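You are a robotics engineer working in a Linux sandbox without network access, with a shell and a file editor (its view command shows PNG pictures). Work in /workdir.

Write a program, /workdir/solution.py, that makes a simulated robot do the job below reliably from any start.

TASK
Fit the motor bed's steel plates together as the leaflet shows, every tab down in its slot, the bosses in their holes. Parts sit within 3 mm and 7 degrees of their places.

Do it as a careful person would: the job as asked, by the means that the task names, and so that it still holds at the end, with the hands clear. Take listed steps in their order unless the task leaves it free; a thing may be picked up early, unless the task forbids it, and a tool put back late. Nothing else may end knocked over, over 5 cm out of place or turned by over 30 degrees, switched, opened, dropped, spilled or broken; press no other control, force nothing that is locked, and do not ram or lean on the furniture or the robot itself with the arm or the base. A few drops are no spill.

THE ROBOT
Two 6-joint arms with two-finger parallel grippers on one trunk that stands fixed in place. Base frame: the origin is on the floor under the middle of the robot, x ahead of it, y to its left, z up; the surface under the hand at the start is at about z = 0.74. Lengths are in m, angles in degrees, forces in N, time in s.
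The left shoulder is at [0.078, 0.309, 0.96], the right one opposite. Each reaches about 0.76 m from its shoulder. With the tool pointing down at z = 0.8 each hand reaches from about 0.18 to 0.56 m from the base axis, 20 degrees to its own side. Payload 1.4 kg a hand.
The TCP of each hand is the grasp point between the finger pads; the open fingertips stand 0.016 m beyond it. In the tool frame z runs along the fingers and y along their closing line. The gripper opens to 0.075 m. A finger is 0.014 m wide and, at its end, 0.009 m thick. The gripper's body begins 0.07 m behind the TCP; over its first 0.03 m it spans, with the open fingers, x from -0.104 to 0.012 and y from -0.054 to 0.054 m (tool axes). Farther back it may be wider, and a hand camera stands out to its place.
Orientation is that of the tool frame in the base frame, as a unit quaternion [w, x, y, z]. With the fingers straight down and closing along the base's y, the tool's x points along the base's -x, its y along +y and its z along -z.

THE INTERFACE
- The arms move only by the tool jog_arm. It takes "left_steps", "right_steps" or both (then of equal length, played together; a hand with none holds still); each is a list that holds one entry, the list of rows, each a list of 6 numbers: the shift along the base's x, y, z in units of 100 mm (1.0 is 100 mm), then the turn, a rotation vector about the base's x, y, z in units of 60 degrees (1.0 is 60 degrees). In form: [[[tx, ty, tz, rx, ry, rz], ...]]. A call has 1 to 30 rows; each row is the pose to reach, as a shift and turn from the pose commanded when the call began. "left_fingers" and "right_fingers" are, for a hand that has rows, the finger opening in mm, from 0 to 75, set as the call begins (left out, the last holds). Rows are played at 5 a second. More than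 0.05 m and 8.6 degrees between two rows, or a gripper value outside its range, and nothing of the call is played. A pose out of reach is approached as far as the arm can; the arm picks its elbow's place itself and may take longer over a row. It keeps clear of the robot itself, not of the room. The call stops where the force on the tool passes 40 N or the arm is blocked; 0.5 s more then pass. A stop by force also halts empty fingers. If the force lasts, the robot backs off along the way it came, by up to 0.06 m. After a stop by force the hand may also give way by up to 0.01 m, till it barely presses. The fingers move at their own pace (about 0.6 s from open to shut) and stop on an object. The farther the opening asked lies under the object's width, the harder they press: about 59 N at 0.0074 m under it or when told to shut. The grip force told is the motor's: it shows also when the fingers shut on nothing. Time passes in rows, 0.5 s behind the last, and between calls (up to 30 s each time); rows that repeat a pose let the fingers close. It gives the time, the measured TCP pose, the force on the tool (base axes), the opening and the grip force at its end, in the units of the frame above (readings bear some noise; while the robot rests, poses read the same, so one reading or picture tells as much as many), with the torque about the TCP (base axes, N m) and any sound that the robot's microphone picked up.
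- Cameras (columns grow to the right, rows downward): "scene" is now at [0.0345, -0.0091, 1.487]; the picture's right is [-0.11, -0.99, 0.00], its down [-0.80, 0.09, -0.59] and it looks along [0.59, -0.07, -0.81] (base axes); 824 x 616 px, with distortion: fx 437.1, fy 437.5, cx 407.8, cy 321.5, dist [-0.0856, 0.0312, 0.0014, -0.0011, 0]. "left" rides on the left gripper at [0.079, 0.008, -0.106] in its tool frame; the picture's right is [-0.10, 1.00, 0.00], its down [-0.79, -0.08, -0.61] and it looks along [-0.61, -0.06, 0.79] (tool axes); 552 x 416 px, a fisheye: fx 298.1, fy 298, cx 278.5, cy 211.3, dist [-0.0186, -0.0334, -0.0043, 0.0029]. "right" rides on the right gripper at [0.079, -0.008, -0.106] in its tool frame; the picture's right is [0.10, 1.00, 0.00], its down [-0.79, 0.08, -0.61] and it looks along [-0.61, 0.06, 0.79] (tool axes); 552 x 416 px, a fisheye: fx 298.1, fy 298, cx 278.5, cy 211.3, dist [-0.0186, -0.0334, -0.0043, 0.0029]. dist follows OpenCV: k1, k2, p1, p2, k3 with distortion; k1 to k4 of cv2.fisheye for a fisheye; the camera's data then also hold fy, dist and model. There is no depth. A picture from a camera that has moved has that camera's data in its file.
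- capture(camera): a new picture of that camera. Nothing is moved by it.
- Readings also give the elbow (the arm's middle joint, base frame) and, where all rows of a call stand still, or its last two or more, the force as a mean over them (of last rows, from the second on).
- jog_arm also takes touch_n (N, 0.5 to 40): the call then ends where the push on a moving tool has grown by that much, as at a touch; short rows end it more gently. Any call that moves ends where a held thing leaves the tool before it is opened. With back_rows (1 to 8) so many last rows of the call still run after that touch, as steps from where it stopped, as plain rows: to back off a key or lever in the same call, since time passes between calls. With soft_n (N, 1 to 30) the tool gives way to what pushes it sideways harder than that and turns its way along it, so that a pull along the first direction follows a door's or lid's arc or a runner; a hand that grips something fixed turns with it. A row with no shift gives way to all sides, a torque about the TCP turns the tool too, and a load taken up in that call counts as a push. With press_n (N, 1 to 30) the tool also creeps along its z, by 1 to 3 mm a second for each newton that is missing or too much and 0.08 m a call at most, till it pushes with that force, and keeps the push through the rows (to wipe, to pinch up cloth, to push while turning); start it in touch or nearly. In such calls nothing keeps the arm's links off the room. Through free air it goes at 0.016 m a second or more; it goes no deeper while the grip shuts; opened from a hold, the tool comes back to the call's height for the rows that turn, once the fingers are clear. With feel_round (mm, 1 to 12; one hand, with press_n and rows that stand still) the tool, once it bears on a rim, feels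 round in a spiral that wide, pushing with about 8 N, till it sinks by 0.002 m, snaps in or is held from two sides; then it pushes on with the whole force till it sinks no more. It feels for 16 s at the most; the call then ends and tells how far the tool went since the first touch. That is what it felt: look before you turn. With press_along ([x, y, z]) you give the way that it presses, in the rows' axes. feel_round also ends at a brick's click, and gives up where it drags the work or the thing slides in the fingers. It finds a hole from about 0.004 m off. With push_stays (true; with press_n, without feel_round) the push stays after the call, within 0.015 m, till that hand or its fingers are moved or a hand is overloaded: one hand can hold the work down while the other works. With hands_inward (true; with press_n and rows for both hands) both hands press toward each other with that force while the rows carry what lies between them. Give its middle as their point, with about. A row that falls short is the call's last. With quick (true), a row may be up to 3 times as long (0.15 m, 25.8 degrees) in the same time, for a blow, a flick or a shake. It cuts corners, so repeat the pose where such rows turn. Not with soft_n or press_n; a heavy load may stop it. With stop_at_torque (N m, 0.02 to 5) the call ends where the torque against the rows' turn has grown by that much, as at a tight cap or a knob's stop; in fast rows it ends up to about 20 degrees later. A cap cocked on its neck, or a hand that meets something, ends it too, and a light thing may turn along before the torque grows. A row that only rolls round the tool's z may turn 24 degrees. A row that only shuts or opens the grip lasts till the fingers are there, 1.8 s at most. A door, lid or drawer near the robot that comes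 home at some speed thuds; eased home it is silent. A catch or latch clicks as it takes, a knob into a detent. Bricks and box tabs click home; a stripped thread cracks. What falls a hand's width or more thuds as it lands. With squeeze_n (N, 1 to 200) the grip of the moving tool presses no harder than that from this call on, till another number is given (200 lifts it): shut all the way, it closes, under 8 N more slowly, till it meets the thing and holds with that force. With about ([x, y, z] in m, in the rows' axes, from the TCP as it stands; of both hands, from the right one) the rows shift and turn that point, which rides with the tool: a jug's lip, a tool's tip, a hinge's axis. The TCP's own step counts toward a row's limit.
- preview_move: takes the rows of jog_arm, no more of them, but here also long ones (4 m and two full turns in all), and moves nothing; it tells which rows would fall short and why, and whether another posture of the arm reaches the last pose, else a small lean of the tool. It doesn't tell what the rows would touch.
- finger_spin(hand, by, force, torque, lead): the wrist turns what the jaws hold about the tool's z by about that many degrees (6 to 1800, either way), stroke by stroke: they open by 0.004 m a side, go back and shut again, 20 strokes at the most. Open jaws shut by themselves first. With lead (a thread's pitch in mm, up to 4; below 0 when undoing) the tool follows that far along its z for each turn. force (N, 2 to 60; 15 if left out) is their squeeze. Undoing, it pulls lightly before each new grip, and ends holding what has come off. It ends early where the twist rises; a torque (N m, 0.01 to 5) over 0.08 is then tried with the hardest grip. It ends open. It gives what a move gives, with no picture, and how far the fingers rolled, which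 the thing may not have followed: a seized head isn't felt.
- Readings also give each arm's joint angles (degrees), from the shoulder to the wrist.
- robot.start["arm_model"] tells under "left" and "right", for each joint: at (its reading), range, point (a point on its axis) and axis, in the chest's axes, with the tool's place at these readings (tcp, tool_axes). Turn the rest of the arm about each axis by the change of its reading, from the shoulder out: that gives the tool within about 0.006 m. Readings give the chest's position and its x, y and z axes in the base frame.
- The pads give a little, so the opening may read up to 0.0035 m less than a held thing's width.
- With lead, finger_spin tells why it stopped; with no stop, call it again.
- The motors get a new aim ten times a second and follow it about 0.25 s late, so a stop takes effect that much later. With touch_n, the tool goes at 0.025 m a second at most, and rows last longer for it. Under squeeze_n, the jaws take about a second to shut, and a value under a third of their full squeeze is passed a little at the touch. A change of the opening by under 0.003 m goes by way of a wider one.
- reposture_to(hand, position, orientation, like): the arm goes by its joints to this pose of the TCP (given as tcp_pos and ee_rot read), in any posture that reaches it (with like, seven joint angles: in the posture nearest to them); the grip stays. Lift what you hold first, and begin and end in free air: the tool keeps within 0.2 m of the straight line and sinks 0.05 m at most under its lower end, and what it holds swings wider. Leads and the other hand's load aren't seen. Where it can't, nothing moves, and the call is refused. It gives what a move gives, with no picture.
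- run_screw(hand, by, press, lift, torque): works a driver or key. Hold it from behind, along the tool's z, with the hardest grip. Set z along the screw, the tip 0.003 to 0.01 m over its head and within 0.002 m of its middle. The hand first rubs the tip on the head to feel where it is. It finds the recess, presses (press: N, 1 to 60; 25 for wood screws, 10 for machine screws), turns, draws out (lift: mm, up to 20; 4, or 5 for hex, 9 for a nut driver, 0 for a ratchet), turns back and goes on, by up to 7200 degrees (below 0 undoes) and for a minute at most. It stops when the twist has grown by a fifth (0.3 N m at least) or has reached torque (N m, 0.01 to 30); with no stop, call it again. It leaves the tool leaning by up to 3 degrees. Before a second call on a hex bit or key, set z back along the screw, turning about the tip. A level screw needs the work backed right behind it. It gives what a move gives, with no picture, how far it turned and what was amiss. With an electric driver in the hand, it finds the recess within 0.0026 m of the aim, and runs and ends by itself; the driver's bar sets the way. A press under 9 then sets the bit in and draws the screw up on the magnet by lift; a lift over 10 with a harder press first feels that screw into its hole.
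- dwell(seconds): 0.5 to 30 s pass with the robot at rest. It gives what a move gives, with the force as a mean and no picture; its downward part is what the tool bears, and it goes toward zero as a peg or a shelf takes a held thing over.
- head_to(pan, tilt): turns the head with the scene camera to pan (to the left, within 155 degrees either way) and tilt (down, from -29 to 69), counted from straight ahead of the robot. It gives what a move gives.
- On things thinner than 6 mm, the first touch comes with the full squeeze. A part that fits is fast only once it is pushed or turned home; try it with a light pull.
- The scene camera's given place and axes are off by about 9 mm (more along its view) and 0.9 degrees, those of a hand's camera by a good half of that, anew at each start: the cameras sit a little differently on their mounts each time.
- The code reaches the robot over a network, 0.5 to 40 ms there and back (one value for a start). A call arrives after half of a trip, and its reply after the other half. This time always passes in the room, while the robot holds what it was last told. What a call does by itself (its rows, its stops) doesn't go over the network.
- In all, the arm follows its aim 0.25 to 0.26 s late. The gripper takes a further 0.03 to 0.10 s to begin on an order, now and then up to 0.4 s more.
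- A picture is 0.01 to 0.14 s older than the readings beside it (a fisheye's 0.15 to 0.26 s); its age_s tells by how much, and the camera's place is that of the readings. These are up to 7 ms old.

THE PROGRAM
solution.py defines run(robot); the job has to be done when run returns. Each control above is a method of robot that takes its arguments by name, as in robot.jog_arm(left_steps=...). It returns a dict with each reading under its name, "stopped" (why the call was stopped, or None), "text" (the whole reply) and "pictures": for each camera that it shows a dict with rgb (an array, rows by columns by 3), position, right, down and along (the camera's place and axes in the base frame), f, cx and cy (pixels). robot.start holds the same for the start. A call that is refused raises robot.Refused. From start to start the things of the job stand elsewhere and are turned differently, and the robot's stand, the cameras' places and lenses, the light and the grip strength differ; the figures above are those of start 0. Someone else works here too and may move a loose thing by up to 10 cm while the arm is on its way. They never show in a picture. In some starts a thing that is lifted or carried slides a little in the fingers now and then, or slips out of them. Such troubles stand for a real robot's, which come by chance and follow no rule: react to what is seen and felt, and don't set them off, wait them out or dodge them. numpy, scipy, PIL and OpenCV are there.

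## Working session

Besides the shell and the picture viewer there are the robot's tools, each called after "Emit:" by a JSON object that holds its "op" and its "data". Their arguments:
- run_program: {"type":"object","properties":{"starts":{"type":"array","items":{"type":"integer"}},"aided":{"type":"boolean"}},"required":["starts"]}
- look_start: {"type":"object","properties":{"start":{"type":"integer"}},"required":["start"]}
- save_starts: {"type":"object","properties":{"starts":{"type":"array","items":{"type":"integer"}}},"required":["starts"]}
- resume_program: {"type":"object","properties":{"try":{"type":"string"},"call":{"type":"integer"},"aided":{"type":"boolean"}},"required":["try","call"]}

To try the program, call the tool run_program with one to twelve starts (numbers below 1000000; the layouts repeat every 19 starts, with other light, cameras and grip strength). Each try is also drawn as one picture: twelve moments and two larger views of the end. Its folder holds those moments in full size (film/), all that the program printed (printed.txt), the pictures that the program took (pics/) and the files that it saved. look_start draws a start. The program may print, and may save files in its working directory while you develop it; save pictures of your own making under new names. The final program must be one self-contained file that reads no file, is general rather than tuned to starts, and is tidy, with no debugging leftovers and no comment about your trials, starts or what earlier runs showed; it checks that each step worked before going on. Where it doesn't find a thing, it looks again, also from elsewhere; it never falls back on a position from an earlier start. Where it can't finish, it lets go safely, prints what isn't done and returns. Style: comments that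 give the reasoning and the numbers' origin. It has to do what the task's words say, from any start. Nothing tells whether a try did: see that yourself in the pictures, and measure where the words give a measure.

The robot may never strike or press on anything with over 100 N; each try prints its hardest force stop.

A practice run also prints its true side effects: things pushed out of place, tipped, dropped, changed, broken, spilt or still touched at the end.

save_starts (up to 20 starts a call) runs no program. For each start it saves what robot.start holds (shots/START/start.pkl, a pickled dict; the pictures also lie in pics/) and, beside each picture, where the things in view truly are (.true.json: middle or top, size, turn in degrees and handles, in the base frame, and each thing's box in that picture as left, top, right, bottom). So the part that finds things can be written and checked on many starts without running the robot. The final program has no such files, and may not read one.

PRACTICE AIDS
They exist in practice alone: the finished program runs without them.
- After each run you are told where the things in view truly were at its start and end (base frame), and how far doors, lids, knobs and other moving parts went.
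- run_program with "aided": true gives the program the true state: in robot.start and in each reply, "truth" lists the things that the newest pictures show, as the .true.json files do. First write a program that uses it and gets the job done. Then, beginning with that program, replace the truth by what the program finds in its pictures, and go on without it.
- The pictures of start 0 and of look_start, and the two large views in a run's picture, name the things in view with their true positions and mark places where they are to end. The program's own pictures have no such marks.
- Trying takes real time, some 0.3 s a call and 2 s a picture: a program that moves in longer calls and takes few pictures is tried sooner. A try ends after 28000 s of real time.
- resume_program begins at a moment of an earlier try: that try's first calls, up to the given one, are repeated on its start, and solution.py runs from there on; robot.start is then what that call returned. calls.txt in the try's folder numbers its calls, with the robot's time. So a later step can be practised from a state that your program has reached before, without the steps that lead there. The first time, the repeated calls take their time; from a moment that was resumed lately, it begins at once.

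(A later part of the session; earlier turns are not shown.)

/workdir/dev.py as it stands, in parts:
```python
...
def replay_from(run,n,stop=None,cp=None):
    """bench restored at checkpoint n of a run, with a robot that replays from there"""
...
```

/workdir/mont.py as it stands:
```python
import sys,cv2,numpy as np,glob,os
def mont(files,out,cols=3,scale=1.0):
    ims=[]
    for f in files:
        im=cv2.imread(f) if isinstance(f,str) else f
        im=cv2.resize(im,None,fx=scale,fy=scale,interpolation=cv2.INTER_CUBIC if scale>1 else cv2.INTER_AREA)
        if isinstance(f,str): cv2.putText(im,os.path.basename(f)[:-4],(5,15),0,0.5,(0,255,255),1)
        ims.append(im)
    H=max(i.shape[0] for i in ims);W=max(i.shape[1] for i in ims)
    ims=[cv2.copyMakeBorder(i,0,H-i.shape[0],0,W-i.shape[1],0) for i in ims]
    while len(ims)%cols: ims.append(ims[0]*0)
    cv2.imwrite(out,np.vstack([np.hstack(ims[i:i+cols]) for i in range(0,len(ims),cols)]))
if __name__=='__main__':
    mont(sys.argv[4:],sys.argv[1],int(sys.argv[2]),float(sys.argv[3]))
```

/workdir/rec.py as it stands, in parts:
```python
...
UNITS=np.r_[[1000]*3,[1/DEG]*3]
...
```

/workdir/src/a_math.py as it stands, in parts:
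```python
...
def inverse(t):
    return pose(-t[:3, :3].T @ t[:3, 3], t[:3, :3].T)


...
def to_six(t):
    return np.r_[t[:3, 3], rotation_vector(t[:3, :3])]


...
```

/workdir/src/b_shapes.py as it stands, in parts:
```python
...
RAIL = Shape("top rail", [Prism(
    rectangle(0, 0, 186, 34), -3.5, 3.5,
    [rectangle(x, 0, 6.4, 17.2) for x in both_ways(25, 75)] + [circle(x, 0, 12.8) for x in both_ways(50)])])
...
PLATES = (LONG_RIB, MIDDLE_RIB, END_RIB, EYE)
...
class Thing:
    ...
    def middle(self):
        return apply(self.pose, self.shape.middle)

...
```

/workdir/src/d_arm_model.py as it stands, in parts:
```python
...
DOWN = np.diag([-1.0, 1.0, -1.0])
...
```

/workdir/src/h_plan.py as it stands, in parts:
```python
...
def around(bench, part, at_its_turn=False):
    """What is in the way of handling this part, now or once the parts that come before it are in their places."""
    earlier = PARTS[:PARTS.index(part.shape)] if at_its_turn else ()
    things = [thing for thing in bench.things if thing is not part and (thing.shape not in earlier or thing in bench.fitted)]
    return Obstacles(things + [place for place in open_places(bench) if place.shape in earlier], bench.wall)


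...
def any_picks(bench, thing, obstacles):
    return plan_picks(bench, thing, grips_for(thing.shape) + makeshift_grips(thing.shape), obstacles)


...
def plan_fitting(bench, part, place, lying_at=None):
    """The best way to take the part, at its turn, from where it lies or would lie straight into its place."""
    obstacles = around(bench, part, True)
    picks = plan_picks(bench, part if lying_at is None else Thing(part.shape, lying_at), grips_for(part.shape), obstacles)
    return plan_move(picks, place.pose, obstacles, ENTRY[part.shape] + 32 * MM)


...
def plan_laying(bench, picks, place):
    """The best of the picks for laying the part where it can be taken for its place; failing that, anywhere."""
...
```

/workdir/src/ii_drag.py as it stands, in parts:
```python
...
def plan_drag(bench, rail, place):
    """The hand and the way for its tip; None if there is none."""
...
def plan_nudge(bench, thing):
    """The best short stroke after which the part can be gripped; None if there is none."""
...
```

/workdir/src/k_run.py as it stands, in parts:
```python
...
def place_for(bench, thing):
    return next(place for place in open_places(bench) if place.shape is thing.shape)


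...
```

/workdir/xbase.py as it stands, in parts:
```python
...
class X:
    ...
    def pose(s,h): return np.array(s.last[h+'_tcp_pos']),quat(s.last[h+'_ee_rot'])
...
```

View /workdir/runs/025_start53/film.png

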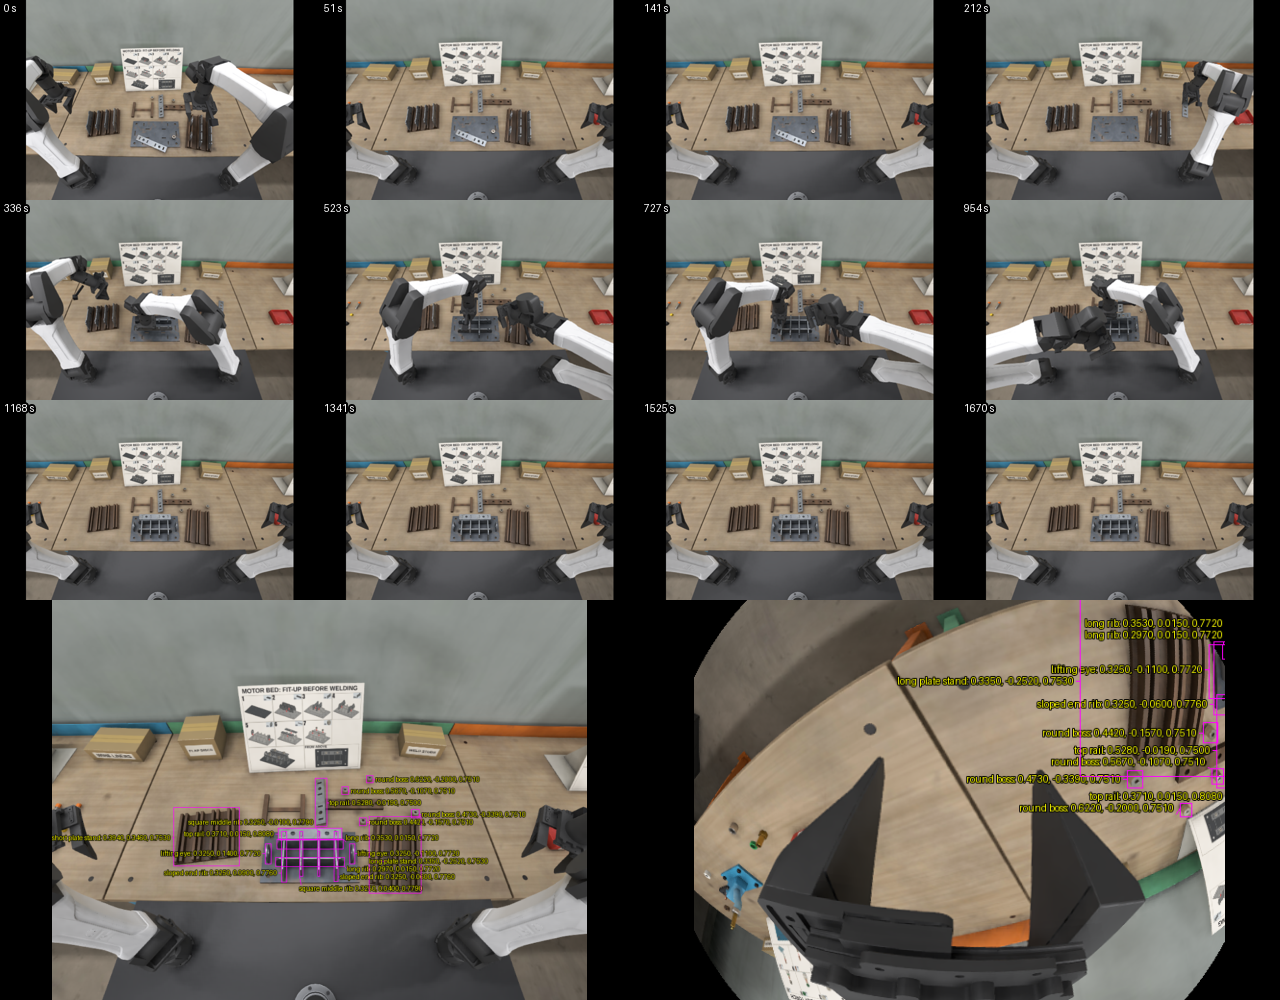

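```bash
cd /workdir && cat src/h_plan.py
```

```text
# --------------------------------------------------------------------------------------
# Choosing a hand and a grip that serve both where a part lies and where it is to go.
# --------------------------------------------------------------------------------------

ABOVE = 55 * MM                   # picks and places begin and end this far above
HALF_TURNS = [np.eye(4), turn(EZ, 180)]
# How high above its place a part first meets what it goes into.
ENTRY = {LONG_RIB: 7.4 * MM, MIDDLE_RIB: 56 * MM, END_RIB: 56 * MM, EYE: 7.4 * MM, RAIL: 6.5 * MM, BOSS: 6.5 * MM}


def places(sole):
    """The leaflet's steps 2 to 7: each part's shape and its pose, from the slots in the sole plate."""
    def at(shape, x, y, z=0.0, yaw=0.0):
        return Thing(shape, sole.pose @ shift(x * MM, y * MM, z * MM) @ turn(EZ, yaw))
    far = np.sign(sole.pose[0, 0])    # the far ones come first, so that the arms need not reach over the near ones
    return ([at(LONG_RIB, x * far, 0, yaw=90) for x in (28, -28)]
            + [at(MIDDLE_RIB, 0, y * far) for y in both_ways(25)]
            + [at(END_RIB, 0, y * far) for y in both_ways(75)]
            + [at(EYE, 0, y * far) for y in both_ways(125)]
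            + [at(RAIL, x * far, 0, 59.5, 90) for x in (46, -46)]
            + [at(BOSS, x * far, y, 71) for x in (46, -46) for y in both_ways(50)])


def open_places(bench):
    return [place for place in places(bench.sole)
            if not any(thing.shape is place.shape and np.linalg.norm(thing.middle - place.middle) < 8 * MM for thing in bench.fitted)]


class Grip:
    """The tool's pose in a part's frame, the part's width between the pads, and how little such a grip is liked."""

    def __init__(self, tool, width, cost=0.0):
        self.tool, self.width, self.cost = tool, width, cost


def tips_at(x, z, pitch):
    """The tool's pose with the middle of the pads' ends over x and their lowest corner at z (mm)."""
    axes = tool_axes(0, pitch)
    corners = np.array([(-7, 0, 16), (7, 0, 16)]) @ axes.T
    return pose((np.array([x, 0, z - corners[:, 2].min()]) - [1, 1, 0] * (axes @ [0, 0, 10])) * MM, axes)


def pads_at(x, z, pitch, beyond=6):
    """The tool's pose with the fingertips reaching `beyond` the point (x, z), all in mm."""
    return pose(np.array([x, 0, z]) * MM, tool_axes(0, pitch)) @ shift(z=(beyond - 16) * MM)


def edge_grips(shape):
    """Across a plate that has fallen flat, from either face: over an eye's width, or over a rib's height."""
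    if shape is EYE:
        spans = [(shift(z=z * MM) @ turn(EZ, 90) @ turn(EY, 90), 48, abs(z - 20) / 4) for z in (20, 14, 26)]
    else:
        spans = [(shift(x * MM, 0, (low + high) / 2 * MM) @ turn(EX, 90), high - low, (x / 40) ** 2)
                 for half, low, high in {LONG_RIB: ((0, 0, 56), (45, -7.4, 56), (55, -7.4, 56)),
                                         MIDDLE_RIB: ((0, 0, 56), (46, 0, 62.5)),
                                         END_RIB: ((0, 0, 56), (41, 0, 62.5), (52, -7.4, 62.5))}[shape]
                 for x in {half, -half}]
    return [Grip(frame @ flip @ tips_at(0, -2.2, pitch), width * MM, 3 + cost + (pitch / 50) ** 2)
            for frame, width, cost in spans for flip in HALF_TURNS for pitch in (-50, -40, -30, -15, 0, 15)]


def grips_for(shape):
    """Grips with the pads flat on the part, which leave it free to go into its place."""
    if shape is EYE:
        return [Grip(tips_at(0, 33, pitch), 5 * MM, (pitch / 50) ** 2) for pitch in range(-60, 21, 10)] + edge_grips(EYE)
    if shape in PLATES:           # over its middle, so that its weight does not twist it out of the pads
        return [Grip(tips_at(x, z, pitch), 5 * MM, (x / 20) ** 2 + (pitch / 50) ** 2 + (z - 29) / 8)
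                for pitch in range(-60, 21, 10) for z in (29, 37) for x in (0, -6, -12, -16, 8, -50, 50)]
    if shape is RAIL:             # the tips end level with its underside, which is to lie on the ribs
        return [Grip(tips_at(x, -3, pitch), 34 * MM, (x / 12) ** 2 + (pitch / 35) ** 2)
                for pitch in range(-50, 21, 10) for x in [0] + both_ways(10, 20)]
    return [Grip(tips_at(x, z, pitch), 21.6 * MM, (pitch / 45) ** 2 + (z + 5.5) / 3 + abs(x) / 2)
            for pitch in (0, -15, -30, -40, -50, -56, -62, -67, -72, 20, 33, 38) for z in (-5.5, -1)
            for x in ((0, 3 * np.sign(pitch)) if abs(pitch) > 40 else (0,))]


def side_grips(shape):
    """On the faces of a plate that has fallen aslant, from any side of its outline."""
    grips, pads = [], grid(3 * MM, 6 * MM, 0, 6 * MM) + [0, 0, 10 * MM]
    for pitch, aside, depth in itertools.product(range(-170, 181, 20), (0, -25, 25), (24, 14)):
        axes = tool_axes(0, pitch)
        line = shape.middle + (axes[:, 0] * aside + np.arange(-110, 111)[:, None] * axes[:, 2]) * MM
        tool = pose(line[np.argmax(shape.distance(line) < 0)] + (depth - 16) * MM * axes[:, 2], axes)
        if np.mean(shape.distance(apply(tool, pads)) < 0) > 0.7 and Obstacles([Thing(shape, np.eye(4))], floor=-1).clearance(
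                hand_things(tool, WIDE)[2:]) > 5 * MM:
            grips.append(Grip(tool, 5 * MM, 3 + (np.linalg.norm(tool[:3, 3] - shape.middle) / 0.03) ** 2 + (24 - depth) / 8))
    return grips


@functools.lru_cache(maxsize=None)
def makeshift_grips(shape):
    """Grips that are good enough to bring a part to where it can be taken properly."""
    if shape is RAIL:
        return [Grip(tips_at(x, -3, pitch), 34 * MM, (x / 30) ** 2 + (pitch / 35) ** 2)
                for pitch in range(-50, 21, 10) for x in both_ways(35, 50)]
    if shape is BOSS:             # from any side of one that lies or stands on its head, by its ends, and at arm's length
        ends = pose((0, 0, -3.25 * MM), np.array([EZ, EX, EY]))
        return ([Grip(pads_at(0, z, pitch, beyond), 21.6 * MM, 4 - beyond / 2 + abs(z) / 4)
                 for pitch in both_ways(*range(66, 155, 8)) + [180] for z, beyond in ((0, 6), (0, 2), (4, 2), (-4, 2), (0, 0))]
                + [Grip(ends @ flip @ turn(EX, skew) @ pads_at(0, 0, pitch, beyond), (22.5 + abs(skew) / 6) * MM,
                        6 - beyond / 2 + (pitch / 45) ** 2 + abs(skew) / 6)
                   for flip in HALF_TURNS for pitch in range(-45, 31, 15) for beyond, skew in ((6, 0), (1, 0), (2, 14), (2, -14))]
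                + [Grip(pads_at(0, z, pitch, 2.5), 21.6 * MM, 4 + z / 2 + (pitch / 45) ** 2)
                   for pitch in range(-44, -70, -3) for z in (0, 4)])
    return side_grips(shape) + ([] if shape is EYE else edge_grips(shape))


def look_alikes(shape, place):
    """The poses in which a part looks the same, and the pads can still be about level."""
    yaws = (0, 180)
    if shape is BOSS:
        yaws = [yaw + more for yaw in yaws for more in (0, 14, -14)] if lying(Thing(shape, place)) else range(0, 360, 15)
    return place @ np.array([turn(EZ, yaw) for yaw in yaws])


def tidy_pose(thing):
    """Of the poses that look the same, the one that the grips are made for."""
    if thing.shape is RAIL and thing.pose[2, 2] < 0:
        thing.pose = thing.pose @ turn(EX, 180)
    if thing.shape is BOSS and thing.home is None:        # with its y level
        thing.pose = thing.pose @ turn(EZ, heading(thing.pose[2, :2]))


def upward(tool):
    """The way up on which the pads stay in their planes."""
    return unit(EZ - tool[..., 2, 1:2] * tool[..., :3, 1])


def above(tool, by):
    raised = tool.copy()
    raised[..., :3, 3] += upward(tool) * by
    return raised


def strain(room):
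    """The cost of working so many degrees from a joint's limit."""
    return (np.maximum(0, 25 - room) / 12) ** 2 - room / 1000


def best_end(arm, poses, grip, opening, obstacles, rise, limit=np.inf):
    """Of the part's poses, the one at which the arm stays farthest from its limits and from other things, and the cost."""
    tools = poses @ grip.tool
    if tools[:, 2, 2].min() > -0.25:
        return np.inf, None
    tools = np.array([above(tools, z) for z in (3 * MM, rise / 2, rise)])        # the tips may just touch below
    room = np.minimum(leeway(arm.rough_angles(tools[0])), leeway(arm.rough_angles(tools[2])))
    costs = np.where((room > 1) & (tools[0, :, 2, 2] < -0.25), strain(room) + 8 * tools[0, :, 2, 1] ** 2, np.inf)
    best = None
    for i in np.argsort(costs):
        if not costs[i] < limit - 0.1:
            break
        gap = 10 * MM
        if tools[0, i, 0, 3] < 0.42:      # near the robot; when the hand presses, its command lies some 12 mm lower
            gap = min(gap, *(own_gap(arm.hand, arm.rough_angles(tool)) - 2 * MM
                             for tool in (shift(z=-15 * MM) @ tools[0, i], tools[1, i], tools[2, i])))
        for tool in tools[:, i]:
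            gap = obstacles.clearance(hand_things(tool, opening), gap) if gap > 0.5 * MM else gap
        cost = costs[i] + ((10 - gap / MM) / 5) ** 2 + 4 * max(0, 1.5 - gap / MM)
        if gap > 0.5 * MM and cost < limit:
            limit, best = cost, poses[i]
    return (np.inf, None) if best is None else (limit, best)


class Plan:
    """The arm takes the part, posed as `start`, with the fingers `spare` wider than it, and sets it down at `goal`."""

    def __init__(self, cost, arm, grip, thing, start, spare, goal=None):
        self.cost, self.arm, self.grip, self.thing, self.start, self.spare, self.goal = cost, arm, grip, thing, start, spare, goal


def as_held(arm):
    """A plan that begins with the part in the hand."""
    return Plan(0.0, arm, Grip(inverse(arm.grip), arm.opening), arm.held, None, 0.0)


def cheapest(plans):
    return min((plan for plan in plans if plan), key=lambda plan: plan.cost, default=None)


def around(bench, part, at_its_turn=False):
    """What is in the way of handling this part, now or once the parts that come before it are in their places."""
    earlier = PARTS[:PARTS.index(part.shape)] if at_its_turn else ()
    things = [thing for thing in bench.things if thing is not part and (thing.shape not in earlier or thing in bench.fitted)]
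    return Obstacles(things + [place for place in open_places(bench) if place.shape in earlier], bench.wall)


def lift_height(shape):
    return max(ABOVE, ENTRY[shape] + 12 * MM)


def plan_picks(bench, thing, grips, obstacles):
    """The ways to take hold of the part, best first."""
    tidy_pose(thing)
    plans, starts = [], look_alikes(thing.shape, thing.pose)

    @functools.lru_cache(maxsize=None)
    def pinned(*way):             # whether something lies on it, when it is lifted this way
        return any(Thing(thing.shape, pose(np.array(way) * z * MM) @ thing.pose).overlaps(obstacles.things) for z in (5, 10, 15, 25))
    for grip, arm in itertools.product(sorted(grips, key=lambda grip: grip.cost), bench.arms.values()):
        worst = min([plan.cost for plan in plans], default=np.inf) + (3 if len(starts) > 6 else 10)
        for spare, more in ((16 * MM, 0), (8 * MM, 1.5)) if grip.cost < worst else ():
            spare = min(spare, WIDE - grip.width)
            cost, start = best_end(arm, starts, grip, grip.width + spare, obstacles, lift_height(thing.shape), worst - grip.cost)
            if start is not None and not pinned(*np.round(upward(start @ grip.tool), 2)):
                # What has been tried on this part, and did not end well, is tried again only for want of better.
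                more += 2 * sum(hand == arm.hand and np.allclose(tool, grip.tool) for hand, tool in thing.tried)
                plans.append(Plan(grip.cost + cost + more, arm, grip, thing, start, spare))
                break
    return sorted(plans, key=lambda plan: plan.cost)


def any_picks(bench, thing, obstacles):
    return plan_picks(bench, thing, grips_for(thing.shape) + makeshift_grips(thing.shape), obstacles)


def hindrances(bench, thing):
    """The fewest rails and bosses without which the part could be taken up with ease."""
    movable = [part for part in bench.loose if part is not thing and part.shape not in PLATES and part.moves < 9]
    picks = any_picks(bench, thing, Obstacles([other for other in bench.things if other not in movable + [thing]], bench.wall))

    def hit_by(pick):
        tools = [above(pick.start @ pick.grip.tool, z) for z in (3 * MM, ABOVE / 2, ABOVE)]
        movers = [mover for tool in tools for mover in hand_things(tool, pick.grip.width + pick.spare)]
        movers += [Thing(thing.shape, shift(z=z) @ thing.pose) for z in (8 * MM, 16 * MM)]
        return [part for part in movable if Obstacles([part], floor=0).clearance(movers) < 3 * MM]
    return min((hit_by(pick) for pick in picks[:8] if pick.cost < 10), key=len, default=[])


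def plan_move(picks, goal, obstacles, rise=ABOVE):
    """The best of the picks for bringing the part to this pose; None if none will do."""
    best = None
    for pick in picks:
        limit = (best.cost if best else np.inf) - pick.cost
        if limit > 0.2:
            opening = min(pick.grip.width + 10 * MM, WIDE)
            cost, end = best_end(pick.arm, look_alikes(pick.thing.shape, goal), pick.grip, opening, obstacles, rise, limit)
            if end is not None:
                best = Plan(pick.cost + cost, pick.arm, pick.grip, pick.thing, pick.start, pick.spare, end)
    return best


def plan_fitting(bench, part, place, lying_at=None):
    """The best way to take the part, at its turn, from where it lies or would lie straight into its place."""
    obstacles = around(bench, part, True)
    picks = plan_picks(bench, part if lying_at is None else Thing(part.shape, lying_at), grips_for(part.shape), obstacles)
    return plan_move(picks, place.pose, obstacles, ENTRY[part.shape] + 32 * MM)


def open_spots(bench):
    """Spots on the bench with the way to them from the nearer shoulder, the handiest first."""
    spots = grid(0.03, 0.21, 0.57) + [bench.edge + 0.2, 0]
    ways = [spot - SHOULDER[HANDS[int(spot[1] < 0)]][:2] for spot in spots]
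    return sorted(((abs(np.linalg.norm(way) - 0.4) + 0.2 * abs(spot[1]), *spot, heading(way)) for spot, way in zip(spots, ways)))


def with_room(bench, thing, poses, room):
    """Those of the poses at which the part has this much room about it."""
    obstacles = Obstacles([other for other in bench.things if other is not thing], bench.wall - 0.05, floor=0)
    for place in poses:
        there = Thing(thing.shape, place)
        if there.probes[:, 0].min() > bench.edge and obstacles.clearance([there], room) >= room:
            yield place


def free_spots(bench, thing):
    """For each way that the part may rest, the poses where there is room for it and the fingers, the handiest first."""
    shape = thing.shape
    if shape in PLATES:
        grooves = [stand.pose @ standing(shape, *spot.pose[:2, 3] / MM).pose
                   for stand in bench.fixtures for spot in STANDS.get(stand.shape, [])]
        parts = Obstacles([other for other in bench.things if other.shape in PARTS and other is not thing])
        return [(place for place in grooves if parts.clearance([Thing(shape, place)]) > 6 * MM)]

    def spots(pitch, swings):
        rated = sorted((cost + abs(swing) / 1500, x, y, yaw + swing) for cost, x, y, yaw in open_spots(bench) for swing in swings)
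        return with_room(bench, thing, (shift(x, y) @ resting(shape, 0, pitch, 0, [yaw])[0] for _, x, y, yaw in rated), 26 * MM)
    return [spots(0, (0, -30, 30, -60, 60, 90))] if shape is RAIL else [spots(0, [0]), spots(-90, range(-150, 181, 30))]


def plan_laying(bench, picks, place):
    """The best of the picks for laying the part where it can be taken for its place; failing that, anywhere."""
    thing, fallback = picks[0].thing, None
    obstacles = around(bench, thing)
    for spots in free_spots(bench, thing):
        tries = 0
        for spot in itertools.islice(spots, 40 if thing.shape is BOSS else 100):
            plan = plan_move(picks, spot, obstacles)
            if plan and plan.cost < picks[0].cost + 12:
                onward = plan_fitting(bench, thing, place, plan.goal)
                if onward and onward.cost < 12:
                    return plan
                fallback, tries = fallback or plan, tries + 1
                if tries == (30 if lying(Thing(thing.shape, spot)) else 8):
                    break
    return fallback


def plan_parting(bench, arm):
    """The last resort for a held part: anywhere in the open, just as it hangs in the hand."""
    def lowered(x, y, axes):
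        tool = pose((x, y, 0), axes)
        lowest = min(thing.probes[:, 2].min() for thing in hand_things(tool, WIDE) + [Thing(arm.held.shape, tool @ arm.grip)])
        return shift(z=TABLE + 3 * MM - lowest) @ tool @ arm.grip
    for room in (50 * MM, 20 * MM):
        poses = (lowered(x, y, tool_axes(yaw, pitch)) for _, x, y, yaw in open_spots(bench) for pitch in (0, -25))
        plans = (plan_move([as_held(arm)], place, around(bench, arm.held)) for place in with_room(bench, arm.held, poses, room))
        plan = next(filter(None, plans), None)
        if plan:
            return plan
    return None


@functools.lru_cache(maxsize=None)
def meeting_poses(arm):
    """Poses of the tool over the middle of the bench, leaning to one side and well within the arm's range, and their costs."""
    options = np.array(list(itertools.product((0.33, 0.41), (-0.09, 0, 0.09), (0.88, 0.93), range(-150, 151, 15),
                                              range(-45, 31, 15), both_ways(30, 45, 60))))
    tools = np.array([pose(option[:3], tool_axes(*option[3:])) for option in options])
    room = np.minimum(*(leeway(arm.rough_angles(tools @ shift(z=back))) for back in (0, -ABOVE)))
    good = (room > 10) & (tools[:, 2, 2] < -0.35)
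    return tools[good], (strain(room) + 20 * (options[:, 2] - 0.88) + (options[:, 5] / 60) ** 2)[good]


def plan_passing(bench, picks):
    """The best of the picks for holding a plate out to the other hand, and how that hand takes it by its faces."""
    thing = picks[0].thing
    others = [other for other in bench.things if other is not thing]
    faces = sorted((grip for grip in grips_for(thing.shape) if grip.width < 6 * MM), key=lambda grip: grip.cost)
    for pick in picks[:12]:
        giver, taker, wide = pick.arm, bench.arms[other(pick.arm.hand)], min(pick.grip.width + 12 * MM, WIDE)
        first = Obstacles([], floor=-1, arm=hand_things(pick.grip.tool, wide))
        seconds = [(grip, flip) for grip in faces for flip in HALF_TURNS
                   if first.clearance(hand_things(flip @ grip.tool, 21 * MM), 3 * MM) >= 3 * MM]
        rated, (tools, costs) = [], meeting_poses(giver)
        for grip, flip in seconds[:24]:
            poses = tools @ (inverse(pick.grip.tool) @ flip)
            room = leeway(taker.rough_angles(poses @ grip.tool))
            total = np.where((room > 10) & ((poses @ grip.tool)[:, 2, 2] < -0.5), costs + grip.cost + strain(room), np.inf)
            rated += [(total[i], tools[i], grip, poses[i]) for i in np.argsort(total)[:10] if total[i] < np.inf]
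        for cost, tool, grip, place in sorted(rated, key=lambda entry: entry[0])[:60]:
            angles = giver.rough_angles(tool)
            obstacles = Obstacles(others, bench.wall, arm=giver.things(angles, wide))
            approach = [taker.rough_angles(above(place @ grip.tool, z)) for z in (0, ABOVE / 2, ABOVE)]
            if (Obstacles(others).clearance([Thing(thing.shape, place)]) > 15 * MM
                    and bench.clearance(giver, angles, Obstacles(others), wide) > 15 * MM
                    and all(leeway(at) > 5 and bench.clearance(taker, at, obstacles, 21 * MM) > 2 * MM for at in approach)):
                offer = Plan(pick.cost, giver, pick.grip, thing, pick.start, pick.spare, tool @ inverse(pick.grip.tool))
                return offer, Plan(cost, taker, grip, thing, place, 16 * MM)
    return None
```

```bash
cd /workdir && cat dev.py | head -120; cat src/b_shapes.py
```

```text
import glob,json,pickle,os,time,sys
for f in sorted(glob.glob(os.environ.get('SRC','/workdir/src')+'/*.py')): exec(compile(open(f).read(),f,'exec'))
from mont import mont
exec(open("/workdir/rec.py").read())
np.set_printoptions(precision=2,suppress=True,linewidth=200)
def loadview(path):
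    d=json.load(open(path+'.json')); d['rgb']=cv2.imread(path+'.png')[...,::-1].copy(); return View(d)
def overlay(view,things,others=(),scale=2,crop=None,color=(0,255,0),gap=2.0,im=None):
    if im is None: im=cv2.resize(view.rgb[...,::-1],None,fx=scale,fy=scale,interpolation=cv2.INTER_CUBIC)
    if things:
      e=Edges(view,things,others,gap)
      if len(e):
        _,px,n=e.draw(np.eye(4)); w,c=e.look(px,n,2); m=(c*np.exp(-0.5*(w/0.8)**2)).max(1)
        for p,g in zip(px,m):
            cv2.circle(im,tuple(int(round(v*8)) for v in ((p+0.5)*scale-0.5)),5,color if g>0.3 else (0,0,255),-1,cv2.LINE_AA,3)
    if crop is not None: im=im[crop[1]*scale:crop[3]*scale,crop[0]*scale:crop[2]*scale]
    return im
def measure_old(pairs,face,sym=(1,1,1),reach=3,minn=3):
    acc={}
    for v,t,others in pairs:
        e=Edges(v,[t],others,1.0); P,px,n=e.draw(np.eye(4)); w,c=e.look(px,n,reach)
        sc=c*np.exp(-0.5*(w/reach)**2); k=sc.argmax(1); r=w[np.arange(len(k)),k]; ok=sc.max(1)>0.4
        S=t.shape
        for i in np.flatnonzero(ok):
            j=e.index[i]
            if abs(S.first[j]@face)<0.99: continue
            if S.first[j]@t.pose[:3,:3].T@(v.eye-P[i])<0: continue
            o=t.pose[:3,:3]@S.second[j]; g=(v.project(P[i]+1e-5*o)-px[i])@n[i]/1e-5
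            if abs(g)<700: continue
            mid=S.points[S.edge==S.edge[j]].mean(0)*1000; nn=S.second[j].copy()
            for a in range(3):
                if sym[a] and mid[a]<-1e-6: mid[a]*=-1; nn[a]*=-1
            mid=mid-np.array(face)*(mid@face)
            acc.setdefault((tuple(np.round(mid,1)+0),tuple(np.round(nn,1)+0)),[]).append(r[i]/g*1000)
    for k in sorted(acc):
        if len(acc[k])>=minn: print('  ',[float(x) for x in k[0]],[float(x) for x in k[1]],'%.2f'%np.median(acc[k]),len(acc[k]))
def lock(path,things,others=(),sp=(8,4)):
    v=loadview(path); best=None
    for a in (0,1):
        f=fit([v],things,v.pose,spreads(*sp),others,reach=(16,12,8,5,3,2,1.2,1.0,1.0)[a*2:])
        if best is None or f.evidence>best.evidence: best=f
    f=best; v.pose=inverse(f.motion)@v.pose; print(path[-9:],f.six[:3]*1000,f.six[3:]/DEG,round(f.support,2),f.count); return v

def lock2(path,things,others=(),wide=0.036):
    v=loadview(path); e=Edges(v,things,others)
    mid=e.points.mean(0); ax=unit(mid-v.eye)
    off=grid(0.002,wide,wide)@v.pose[:3,:2].T
    hits=scan(e,[about(mid,turn(EZ,a))@pose(ax*d) for a in(-6,-3,0,3,6) for d in(-0.01,0,0.01)],off,2.0)
    fs=[fit([v],things,v.pose,spreads(15,5),others,reach=(6,4,2.5,1.5,1,1),start=to_six(inverse(v.pose)@m@v.pose)) for sc,m in hits]
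    f=max(fs,key=lambda f:f.evidence); v.pose=inverse(f.motion)@v.pose; print(path[-9:],f.six[:3]*1000,f.six[3:]/DEG,round(f.support,2),f.count); return v
def refit_old(V,t,sp,others=(),reach=(6,4,2.5,1.5,1,1)):
    f=fit(V,[t],t.pose,spreads(*sp),others,reach=reach); t.pose=f.motion@t.pose; print(t.shape.name,t.pose[:3,3]*1000,heading(t.pose[:3,0]),round(f.support,2),f.count); return f

class Replay:
    class Refused(Exception): pass
    class End(BaseException): pass
    def __init__(s,d,stop=None):
        s.d=d; s.log=pickle.load(open(d+'/log.pkl','rb')); s.n=0; s.stop=stop
        s.files=dict(zip([i for i,l in enumerate(s.log) if l[0]=='capture'],sorted((f for f in glob.glob(d+'/pics/*.png') if '/000_' not in f),key=lambda f:int(os.path.basename(f).split('_')[0])))); s.start=s._fill(0)
    def _fill(s,n):
        r=dict(s.log[n][2]); r['pictures']={k:dict(p,rgb=cv2.imread(s.files[n] if n else '%s/pics/000_%s.png'%(s.d,k))[...,::-1].copy()) for k,p in r.get('pictures',{}).items()}; return r
    def __getattr__(s,name):
        def f(**kw):
            s.n+=1
            if s.n>=len(s.log) or s.n==s.stop: raise s.End()
            if s.log[s.n][0]!=name: print('replay diverged at',s.n,name,s.log[s.n][0]); raise s.End()
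            if 'refused' in s.log[s.n][2]: raise s.Refused()
            return s._fill(s.n)
        return f
def truth(s):
    T=[]
    for f in glob.glob(f'/workdir/shots/{s%19}/pics/*.true.json'):
        for t in json.load(open(f))["things"]:
            if not any(t['name']==u['name'] and np.allclose(t['centre'],u['centre'],atol=0.003) for u in T): T.append(t)
    return T
def survey_data(s):
    sole,V=pickle.load(open('/workdir/v/survey%d.pkl'%s,'rb')); views=[]
    for p,ps,us,an in V:
        v=View(p); v.pose=ps; v.usable=us; v.anchored=an; v.picture=p; views.append(v)
    return Thing(SOLE,sole),views
def truth_in(s,sole):
    T=truth(s); c=[t for t in T if t['name']=='sole plate'][0]['centre']
    X=sole.pose@turn(EZ,0 if sole.pose[0,0]>0 else 180)@inverse(pose((c[0],c[1],0.748)))
    for t in T: t['p']=apply(X,np.array(t['centre']))
    return T
SH={s.name:s for s in (SOLE,LONG_RIB,MIDDLE_RIB,END_RIB,EYE,RAIL,BOSS,LONG_STAND,SHORT_STAND,REST,BLOCK,LEAFLET)}
def known_data(s): return [Thing(SH[n],p) for n,p in pickle.load(open('/workdir/v/known%d.pkl'%s,'rb'))]
def crop_at(v,things,others,scale=3,half=(110,80),at=None):
    c=v.project(np.mean([t.middle for t in things],0) if at is None else at).round().astype(int)
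    c=np.clip(c,half,v.size-np.array(half))
    return overlay(v,things,others,scale=scale,crop=(c[0]-half[0],c[1]-half[1],c[0]+half[0],c[1]+half[1]))
def fake_bench(s):
    class R: start=pickle.load(open('/workdir/shots/%d/start.pkl'%s,'rb'))
    K=[Thing(SH[n],p) for n,p in pickle.load(open('/workdir/v/all%d.pkl'%s,'rb'))]
    rr=Replay('/workdir/runs/01%d_start%d'%(s>9,s)); b=Bench(rr)
    for arm in b.arms.values(): b.park(arm)
    b.find_sole()
    for h in HANDS: b.calibrate(b.arms[h])
    b.sole=K[0]; b.loose=[t for t in K if t.shape in PLATES+(RAIL,BOSS)]; b.fixtures=[t for t in K[1:] if t not in b.loose]; b.floor=TABLE; b.wall=[t for t in K if t.shape is LEAFLET][0].pose[0,3]+0.04
    return b
_fb=fake_bench
def fake_bench(s):
    f='/workdir/v/cal%d.pkl'%s
    if not os.path.exists(f):
        b=_fb(s); pickle.dump([(a.calibration.values,a.calibration.mount,a.goal) for a in b.arms.values()],open(f,'wb')); return b
    class R: start=pickle.load(open('/workdir/shots/%d/start.pkl'%s,'rb'))
    b=Bench(R); K=[Thing(SH[n],p) for n,p in pickle.load(open('/workdir/v/all%d.pkl'%s,'rb'))]
    for a,(v,m,g) in zip(b.arms.values(),pickle.load(open(f,'rb'))): a.calibration.values=v; a.calibration.mount=m; a.goal=g; a.calibration.unshift=inverse(about(SHOULDER[a.hand],from_six(v[:6])))
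    b.sole=K[0]; b.loose=[t for t in K if t.shape in PLATES+(RAIL,BOSS)]; b.fixtures=[t for t in K[1:] if t not in b.loose]; b.floor=TABLE; b.wall=[t for t in K if t.shape is LEAFLET][0].pose[0,3]+0.04
    return b
def replay_from(run,n,stop=None,cp=None):
    """bench restored at checkpoint n of a run, with a robot that replays from there"""
    rr=Replay('/workdir/runs/'+run,stop); base=int(open('/workdir/runs/%s/base.txt'%run).read().split()[1]) if os.path.exists('/workdir/runs/%s/base.txt'%run) else 0
    at=[int(l.split()[0]) for l in open('/workdir/runs/%s/trace.txt'%run) if ' checkpoint %d '%n in l]
    rr.n=(at[-1] if at else n)-base; k=rr.n
    while rr.log[k][0]=='capture': k-=1
    rr.start=dict(rr.log[k][2])
    return restore(cp or '/workdir/runs/%s/cp%d.pkl'%(run,n),rr)

# --------------------------------------------------------------------------------------
# Shapes. Everything on the bench is made of prisms: an outline with holes, drawn out.
# --------------------------------------------------------------------------------------

class Prism:
    """Outline and holes in mm, drawn out from low to high along z or (for plates on edge) along y."""
    CELL = 0.5 * MM
    RIM = 0.06                    # distances to the outline are tabled this far around it

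    def __init__(self, outline, low, high, holes=(), along="z"):
        self.axes = np.eye(3) if along == "z" else np.array([EX, EZ, -EY])
        self.low, self.high = low * MM, high * MM
        self.loops = [self._wound(outline, 1)] + [self._wound(hole, -1) for hole in holes]
        self.box = np.array([[*self.loops[0].min(0), self.low], [*self.loops[0].max(0), self.high]])
        self.corner = self.box[0, :2] - self.RIM
        size = np.ceil((self.box[1, :2] + self.RIM - self.corner) / self.CELL).astype(int)
        solid = np.zeros(size[::-1], np.uint8)
        cv2.fillPoly(solid, [np.round((loop - self.corner) / self.CELL * 16).astype(np.int32) for loop in self.loops],
                     1, shift=4)
        self.volume = solid.sum() * self.CELL ** 2 * (self.high - self.low)
        outside, inside = (cv2.distanceTransform(mask, cv2.DIST_L2, cv2.DIST_MASK_PRECISE) for mask in (1 - solid, solid))
        self.table = ((outside - np.maximum(inside - 1, 0)) * self.CELL).astype(np.float16)

    @staticmethod
    def _wound(loop, sense):
        """Wound so that the material lies to the left."""
        loop = np.array(loop, float) * MM
        area = np.sum(loop[:, 0] * np.roll(loop[:, 1], -1) - loop[:, 1] * np.roll(loop[:, 0], -1))
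        return loop if area * sense > 0 else loop[::-1]

    def _outline_distance(self, flat):
        cell = np.rint((flat - self.corner) / self.CELL).astype(int)
        return self.table[np.clip(cell[..., 1], 0, self.table.shape[0] - 1),
                          np.clip(cell[..., 0], 0, self.table.shape[1] - 1)].astype(float)

    def distance(self, points):
        """From the surface, negative inside; never told as more than about RIM sideways."""
        local = points @ self.axes.T
        side = self._outline_distance(local[..., :2])
        face = np.maximum(self.low - local[..., 2], local[..., 2] - self.high)
        return np.minimum(np.maximum(side, face), 0) + np.hypot(np.maximum(side, 0), np.maximum(face, 0))

    def hides(self, eye, points):
        """Which of the lines from the eye to the points pass through the prism."""
        eye, rays = self.axes @ eye, (points - eye) @ self.axes.T
        rays[np.abs(rays) < 1e-9] = 1e-9
        near, far = (self.box[0] + 0.1 * MM - eye) / rays, (self.box[1] - 0.1 * MM - eye) / rays
        enter = np.maximum(np.minimum(near, far).max(1), 0)
        leave = np.minimum(np.maximum(near, far).min(1), 1)
        hidden = enter < leave
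        if hidden.any():
            along = enter[hidden, None] + (leave - enter)[hidden, None] * np.linspace(0.02, 0.98, 9)
            inside = self._outline_distance(eye[:2] + along[..., None] * rays[hidden, None, :2]) < -0.2 * MM
            hidden[hidden] = inside.any(1)
        return hidden

    def edges(self):
        """Each edge as its two ends, the normals of its two faces, and whether it is a sharp one."""
        out = []
        for loop in self.loops:
            ahead = unit(np.roll(loop, -1, 0) - loop)
            outward = np.c_[ahead[:, 1], -ahead[:, 0], np.zeros(len(loop))]
            for i, (a, b) in enumerate(zip(loop, np.roll(loop, -1, 0))):
                out.append(([*a, self.high], [*b, self.high], EZ, outward[i], True))
                out.append(([*a, self.low], [*b, self.low], -EZ, outward[i], True))
                out.append(([*a, self.low], [*a, self.high], outward[i - 1], outward[i],
                            outward[i - 1] @ outward[i] < np.cos(25 * DEG)))
        return [(*(np.array(v) @ self.axes for v in edge[:4]), edge[4]) for edge in out]


class Shape:
    """Prisms (or bare lines, in mm), with points strewn along their edges for the cameras to look for."""

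    def __init__(self, name, prisms, spacing=1.0 * MM, lines=()):
        self.name, self.prisms, self.spacing = name, prisms, spacing
        edges = [edge for prism in prisms for edge in prism.edges()]
        edges += [(a * MM, b * MM, EX, -EX, True) for line in lines for a, b in zip(line, line[1:])]
        rows = []
        for number, (a, b, first, second, sharp) in enumerate(edges):
            length = np.linalg.norm(b - a)
            count = max(1, round(length / spacing))
            for t in (np.arange(count) + 0.5) / count:
                rows.append([*(a + t * (b - a)), *((b - a) / length), *first, *second, sharp, number])
        rows = np.array(rows)
        # Where two prisms meet, an edge may lie buried in the other one.
        rows = rows[self.distance(rows[:, :3] + 0.6 * MM * (rows[:, 6:9] + rows[:, 9:12])) > 0]
        self.points, self.tangents, self.first, self.second = (rows[:, i:i + 3] for i in (0, 3, 6, 9))
        self.sharp, self.edge = rows[:, 12] > 0, rows[:, 13].astype(int)
        # Golden-ratio ranks: the points under any rank are spread evenly, so far things can be thinned out.
        order = np.lexsort((np.arange(len(rows)), np.round(self.first @ [1, 2, 3], 3) * self.sharp))
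        self.rank = np.empty(len(rows))
        self.rank[order] = np.arange(len(rows)) * 0.6180339887 % 1
        self.probes = self.points[self.rank < spacing / (4 * MM)]   # enough to feel for collisions
        core = (self.points - 2.4 * MM * (self.first + self.second))[self.sharp & (self.rank < spacing / (4 * MM))]
        self.core = core[self.distance(core) < -1.8 * MM]           # well inside it
        self.box = np.array([self.points.min(0), self.points.max(0)])
        self.middle = self.box.mean(0)
        self.mass = 7850 * sum(prism.volume for prism in prisms)    # if it is of steel
        self.radius = np.linalg.norm(self.points - self.middle, axis=1).max()

    def distance(self, points):
        return np.min([np.ones(len(points))] + [prism.distance(points) for prism in self.prisms], 0)

    def hides(self, eye, points):
        return np.any([np.zeros(len(points), bool)] + [prism.hides(eye, points) for prism in self.prisms], 0)


def rectangle(x, y, length, width):
    return [(x + a * length / 2, y + b * width / 2) for a, b in ((-1, -1), (1, -1), (1, 1), (-1, 1))]


def circle(x, y, diameter, corners=24):
    angles = np.arange(corners) * 2 * np.pi / corners
    return np.c_[x + diameter / 2 * np.cos(angles), y + diameter / 2 * np.sin(angles)]


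def both_ways(*values):
    return [sign * value for value in values for sign in (-1, 1)]


def plate(name, half, holes=()):
    """A 5 mm plate on edge, from the half of its outline at x > 0; z = 0 is its shoulder on the sole plate."""
    outline = list(half) + [(-x, z) for x, z in half[::-1]]
    return Shape(name, [Prism(outline, -2.5, 2.5, holes, along="y")])


def tab(x, width, root, tip):
    """Outline of a tab, from smaller to larger x."""
    cut = tip - np.sign(tip - root)
    return [(x - width / 2, root), (x - width / 2, cut), (x - width / 2 + 1, tip),
            (x + width / 2 - 1, tip), (x + width / 2, cut), (x + width / 2, root)]


def notch(x, mouth, bottom):
    """Outline of a 6 mm notch with 2 mm lead-ins, from smaller to larger x."""
    lead = mouth + 2 * np.sign(bottom - mouth)
    return [(x - 5, mouth), (x - 3, lead), (x - 3, bottom), (x + 3, bottom), (x + 3, lead), (x + 5, mouth)]


def stand(name, length, width, grooves):
    """A board with a pair of battens for each groove."""
    battens = [Prism(rectangle(0, y + side, length - 4, 8), 8, 26) for y in grooves for side in (-8, 8)]
    return Shape(name, [Prism(rectangle(0, 0, length, width), 0, 8)] + battens, 1.5 * MM)


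# All sizes in mm, measured on close pictures of the parts.
SOLE = Shape("sole plate", [Prism(
    rectangle(0, 0, 164, 290), -8, 0,
    [rectangle(x, y, 5.8, 24.8) for x in both_ways(28) for y in both_ways(50)]
    + [rectangle(x, y, 18.8, 5.8) for x in both_ways(58) for y in both_ways(75)]
    + [rectangle(0, y, 30.8, 5.8) for y in both_ways(125)]
    + [circle(x, y, 13) for x in both_ways(62) for y in both_ways(122)])])
LONG_RIB = plate("long rib", tab(50, 24, 0, -7.4) + [(100, 0), (100, 31), (87, 56)]
                 + notch(75, 56, 27.7)[::-1] + notch(25, 56, 27.7)[::-1])
MIDDLE_RIB = plate("square middle rib", notch(28, 0, 28.3) + [(62, 0), (62, 56)] + tab(46, 16, 56, 62.5)[::-1])
END_RIB = plate("sloped end rib", notch(28, 0, 28.3) + tab(58, 18, 0, -7.4) + [(78, 0), (78, 10), (60, 56)]
                + tab(46, 16, 56, 62.5)[::-1])
EYE = plate("lifting eye", [(15, -7.4), (15, 0), (24, 0)]
            + [(24 * np.cos(a * DEG), 32 + 24 * np.sin(a * DEG)) for a in range(0, 90, 12)], [circle(0, 33, 22.6)])
RAIL = Shape("top rail", [Prism(
    rectangle(0, 0, 186, 34), -3.5, 3.5,
    [rectangle(x, 0, 6.4, 17.2) for x in both_ways(25, 75)] + [circle(x, 0, 12.8) for x in both_ways(50)])])
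BOSS = Shape("round boss", [Prism(circle(0, 0, 21.6, 32), -8, 8, [circle(0, 0, 8, 16)]),
                            Prism(circle(0, 0, 12), -14.5, -8)], 0.8 * MM)
LONG_STAND = stand("long plate stand", 224, 150, (-55, 0, 55))
SHORT_STAND = stand("short plate stand", 174, 196, both_ways(26, 78))
REST = Shape("rail rest", [Prism(rectangle(0, y, 118, 16), 0, 14) for y in both_ways(63)]
             + [Prism(rectangle(0, 0, 16, 110), 0, 5)], 1.5 * MM)
BLOCK = Shape("boss block", [Prism(rectangle(0, 0, 40, 200), 0, 12, [circle(0, y, 13.6) for y in both_ways(26, 78)])])
LEAFLET = Shape("leaflet", [Prism(rectangle(147, 0, 294, 424), -2, 0)], 3 * MM)
# The robot's deck and mast, with the 12 mm that it wants its arms to stay off them.
DECK = Shape("robot's deck", [Prism(rectangle(112, 0, 100, 900), 820, 894), Prism(circle(0, 0, 130, 12), 894, 1400)], 6 * MM)
PLATES = (LONG_RIB, MIDDLE_RIB, END_RIB, EYE)
PARTS = (*PLATES, RAIL, BOSS)


class Thing:
    """A shape at a place."""

    def __init__(self, shape, place):
        self.shape, self.pose = shape, place
        self.home = None          # of a part that is fitted: its pose by the leaflet
        self.tried = []           # the ways in which it has been taken up
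        self.moves = 0            # how often it has been moved only to lie better
        self.balks = 0            # troubles with it since it was last taken up or put down
        self.likely = []          # where it would come to rest if it slipped from the fingers

    @property
    def middle(self):
        return apply(self.pose, self.shape.middle)

    @property
    def probes(self):
        return apply(self.pose, self.shape.probes)

    def nearest(self, points, limit):
        """Distance to the nearest of the points, negative if one is inside, `limit` at most."""
        local = (points - self.pose[:3, 3]) @ self.pose[:3, :3]
        local = local[np.all((local > self.shape.box[0] - limit) & (local < self.shape.box[1] + limit), 1)]
        return min(limit, self.shape.distance(local).min()) if len(local) else limit

    def overlaps(self, others):
        """Whether it lies some millimetres deep in one of the others."""
        return any(a.nearest(apply(b.pose, b.shape.core), MM) < -0.5 * MM for other in others for a, b in ((self, other), (other, self))
                   if np.linalg.norm(a.middle - b.middle) < a.shape.radius + b.shape.radius)


BODY = Thing(DECK, np.eye(4))


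class Obstacles:
    """The bench top, the things on it, a wall at the back that stands for the leaflet and the boxes, and the robot."""
    FAR = 25 * MM                 # any larger clearance is told as this
    SHYNESS = 32 * MM             # the robot refuses to bring its arms nearer to each other than about this

    def __init__(self, things, wall=np.inf, floor=TABLE, arm=()):
        self.things, self.wall, self.floor = [BODY, *things, *arm], wall, floor
        self.pads = np.r_[np.zeros(1 + len(things)), np.full(len(arm), self.SHYNESS)]
        self.probes = [thing.probes for thing in self.things]
        self.low, self.high = (np.array([end(p, 0) for p in self.probes]).reshape(-1, 3) + sign * (self.pads[:, None] + 3 * MM)
                               for end, sign in ((np.min, -1), (np.max, 1)))

    def clearance(self, movers, least=FAR):
        for mover in movers:
            probes = mover.probes
            low, high = probes.min(0), probes.max(0)
            least = min(least, low[2] - self.floor, self.wall - high[0])
            for i in np.flatnonzero(np.all((self.low < high + least) & (self.high > low - least), 1)):
                pad = self.pads[i] * (mover.shape not in PARTS)
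                limit = max(least, 0) + pad
                least = min(least, self.things[i].nearest(probes, limit) - pad, mover.nearest(self.probes[i], limit) - pad)
        return least
```

View /workdir/runs/025_start53/s0398_found.jpg

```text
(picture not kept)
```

```bash
cd /workdir && cat > t59.py <<'E'
from dev import *
import sys
for cp in map(int,sys.argv[2:]):
    b=replay_from(sys.argv[1],cp)
    print(cp,[(t.shape.name,t.middle.round(3),t.moves) for t in b.loose if t.shape not in PLATES])
    for r in [t for t in b.loose if t.shape is RAIL]:
        t0=time.time(); ob=around(b,r); P=any_picks(b,r,ob); pl=place_for(b,r)
        f=plan_fitting(b,r,pl)
        print(' rail',r.middle,r.pose[:3,2],'picks',[(round(p.cost,1),p.arm.hand,(to_six(inverse(pose(axes=DOWN))@p.grip.tool)*UNITS).round(0)[[0,4]]) for p in P[:4]],'fit',f and f.cost,time.time()-t0)
        if P: l=plan_laying(b,P,pl); print('  lay',l and (l.cost,l.goal[:3,3]))
        d=plan_drag(b,r,pl); print('  drag',d and (d[0].arm.hand,d[0].spin,d[1][0],d[1][-1],len(d[1])),time.time()-t0)
        n=plan_nudge(b,r); print('  nudge',n and (n.cost,n.way*n.length),time.time()-t0)
E
python3 t59.py 025_start53 50 78 397; grep -n "DRAG\|TAKE top" runs/0*_start15/trace.txt | head
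```

```text
50 [('top rail', array([0.26, 0.04, 0.75]), 0), ('round boss', array([ 0.29, -0.09,  0.76]), 0), ('round boss', array([0.59, 0.05, 0.75]), 0), ('round boss', array([ 0.62, -0.19,  0.75]), 0), ('round boss', array([ 0.56, -0.1 ,  0.75]), 0), ('top rail', array([ 0.52, -0.01,  0.75]), 0)]
 rail [0.26 0.05 0.75] [ 0.01 -0.01  1.  ] picks [(np.float64(2.0), 'right', array([0., 0.])), (np.float64(2.1), 'left', array([  2., -10.])), (np.float64(2.1), 'right', array([  2., -10.])), (np.float64(2.1), 'right', array([-2., 10.]))] fit None 2.8135130405426025
  lay (np.float64(3.6656435215868477), array([ 0.44, -0.42,  0.74]))
  drag None 3.901870012283325
  nudge (np.float64(4.007848562745464), array([0.03, 0.04, 0.  ])) 46.84135150909424
 rail [ 0.52 -0.01  0.75] [-0.01  0.37  0.93] picks [] fit None 0.5962934494018555
  drag None 0.9285604953765869
  nudge None 3.741839647293091
78 [('top rail', array([ 0.44, -0.42,  0.74]), 1), ('round boss', array([ 0.44, -0.15,  0.75]), 1), ('round boss', array([0.59, 0.05, 0.75]), 0), ('round boss', array([ 0.62, -0.19,  0.75]), 0), ('round boss', array([ 0.56, -0.1 ,  0.75]), 0), ('top rail', array([ 0.52, -0.01,  0.75]), 0)]
 rail [ 0.44 -0.42  0.74] [-0.    0.01  1.  ] picks [(np.float64(1.7), 'right', array([-2., 10.])), (np.float64(1.8), 'right', array([  2., -10.])), (np.float64(2.0), 'right', array([  3., -20.])), (np.float64(2.4), 'right', array([-10.,   0.]))] fit 3.2564492073400086 0.5709927082061768
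  lay (np.float64(3.3951622160706867), array([ 0.44, -0.42,  0.74]))
  drag ('right', -45, array([ 0.37, -0.4 ,  0.95, -0.3 ]), array([ 0.37, -0.39,  0.92, -0.4 ]), 2) 1.9772577285766602
  nudge (np.float64(3.692161781439272), array([-0.04,  0.02,  0.  ])) 20.698089838027954
 rail [ 0.52 -0.01  0.75] [-0.01  0.37  0.93] picks [] fit None 0.6241171360015869
  drag None 1.0030100345611572
  nudge None 3.9617724418640137
397 [('round boss', array([ 0.44, -0.15,  0.75]), 6), ('round boss', array([ 0.47, -0.33,  0.75]), 7), ('round boss', array([ 0.62, -0.19,  0.75]), 6), ('round boss', array([ 0.56, -0.1 ,  0.75]), 6)]grep: runs/0*_start15/trace.txt: No such file or directory
```

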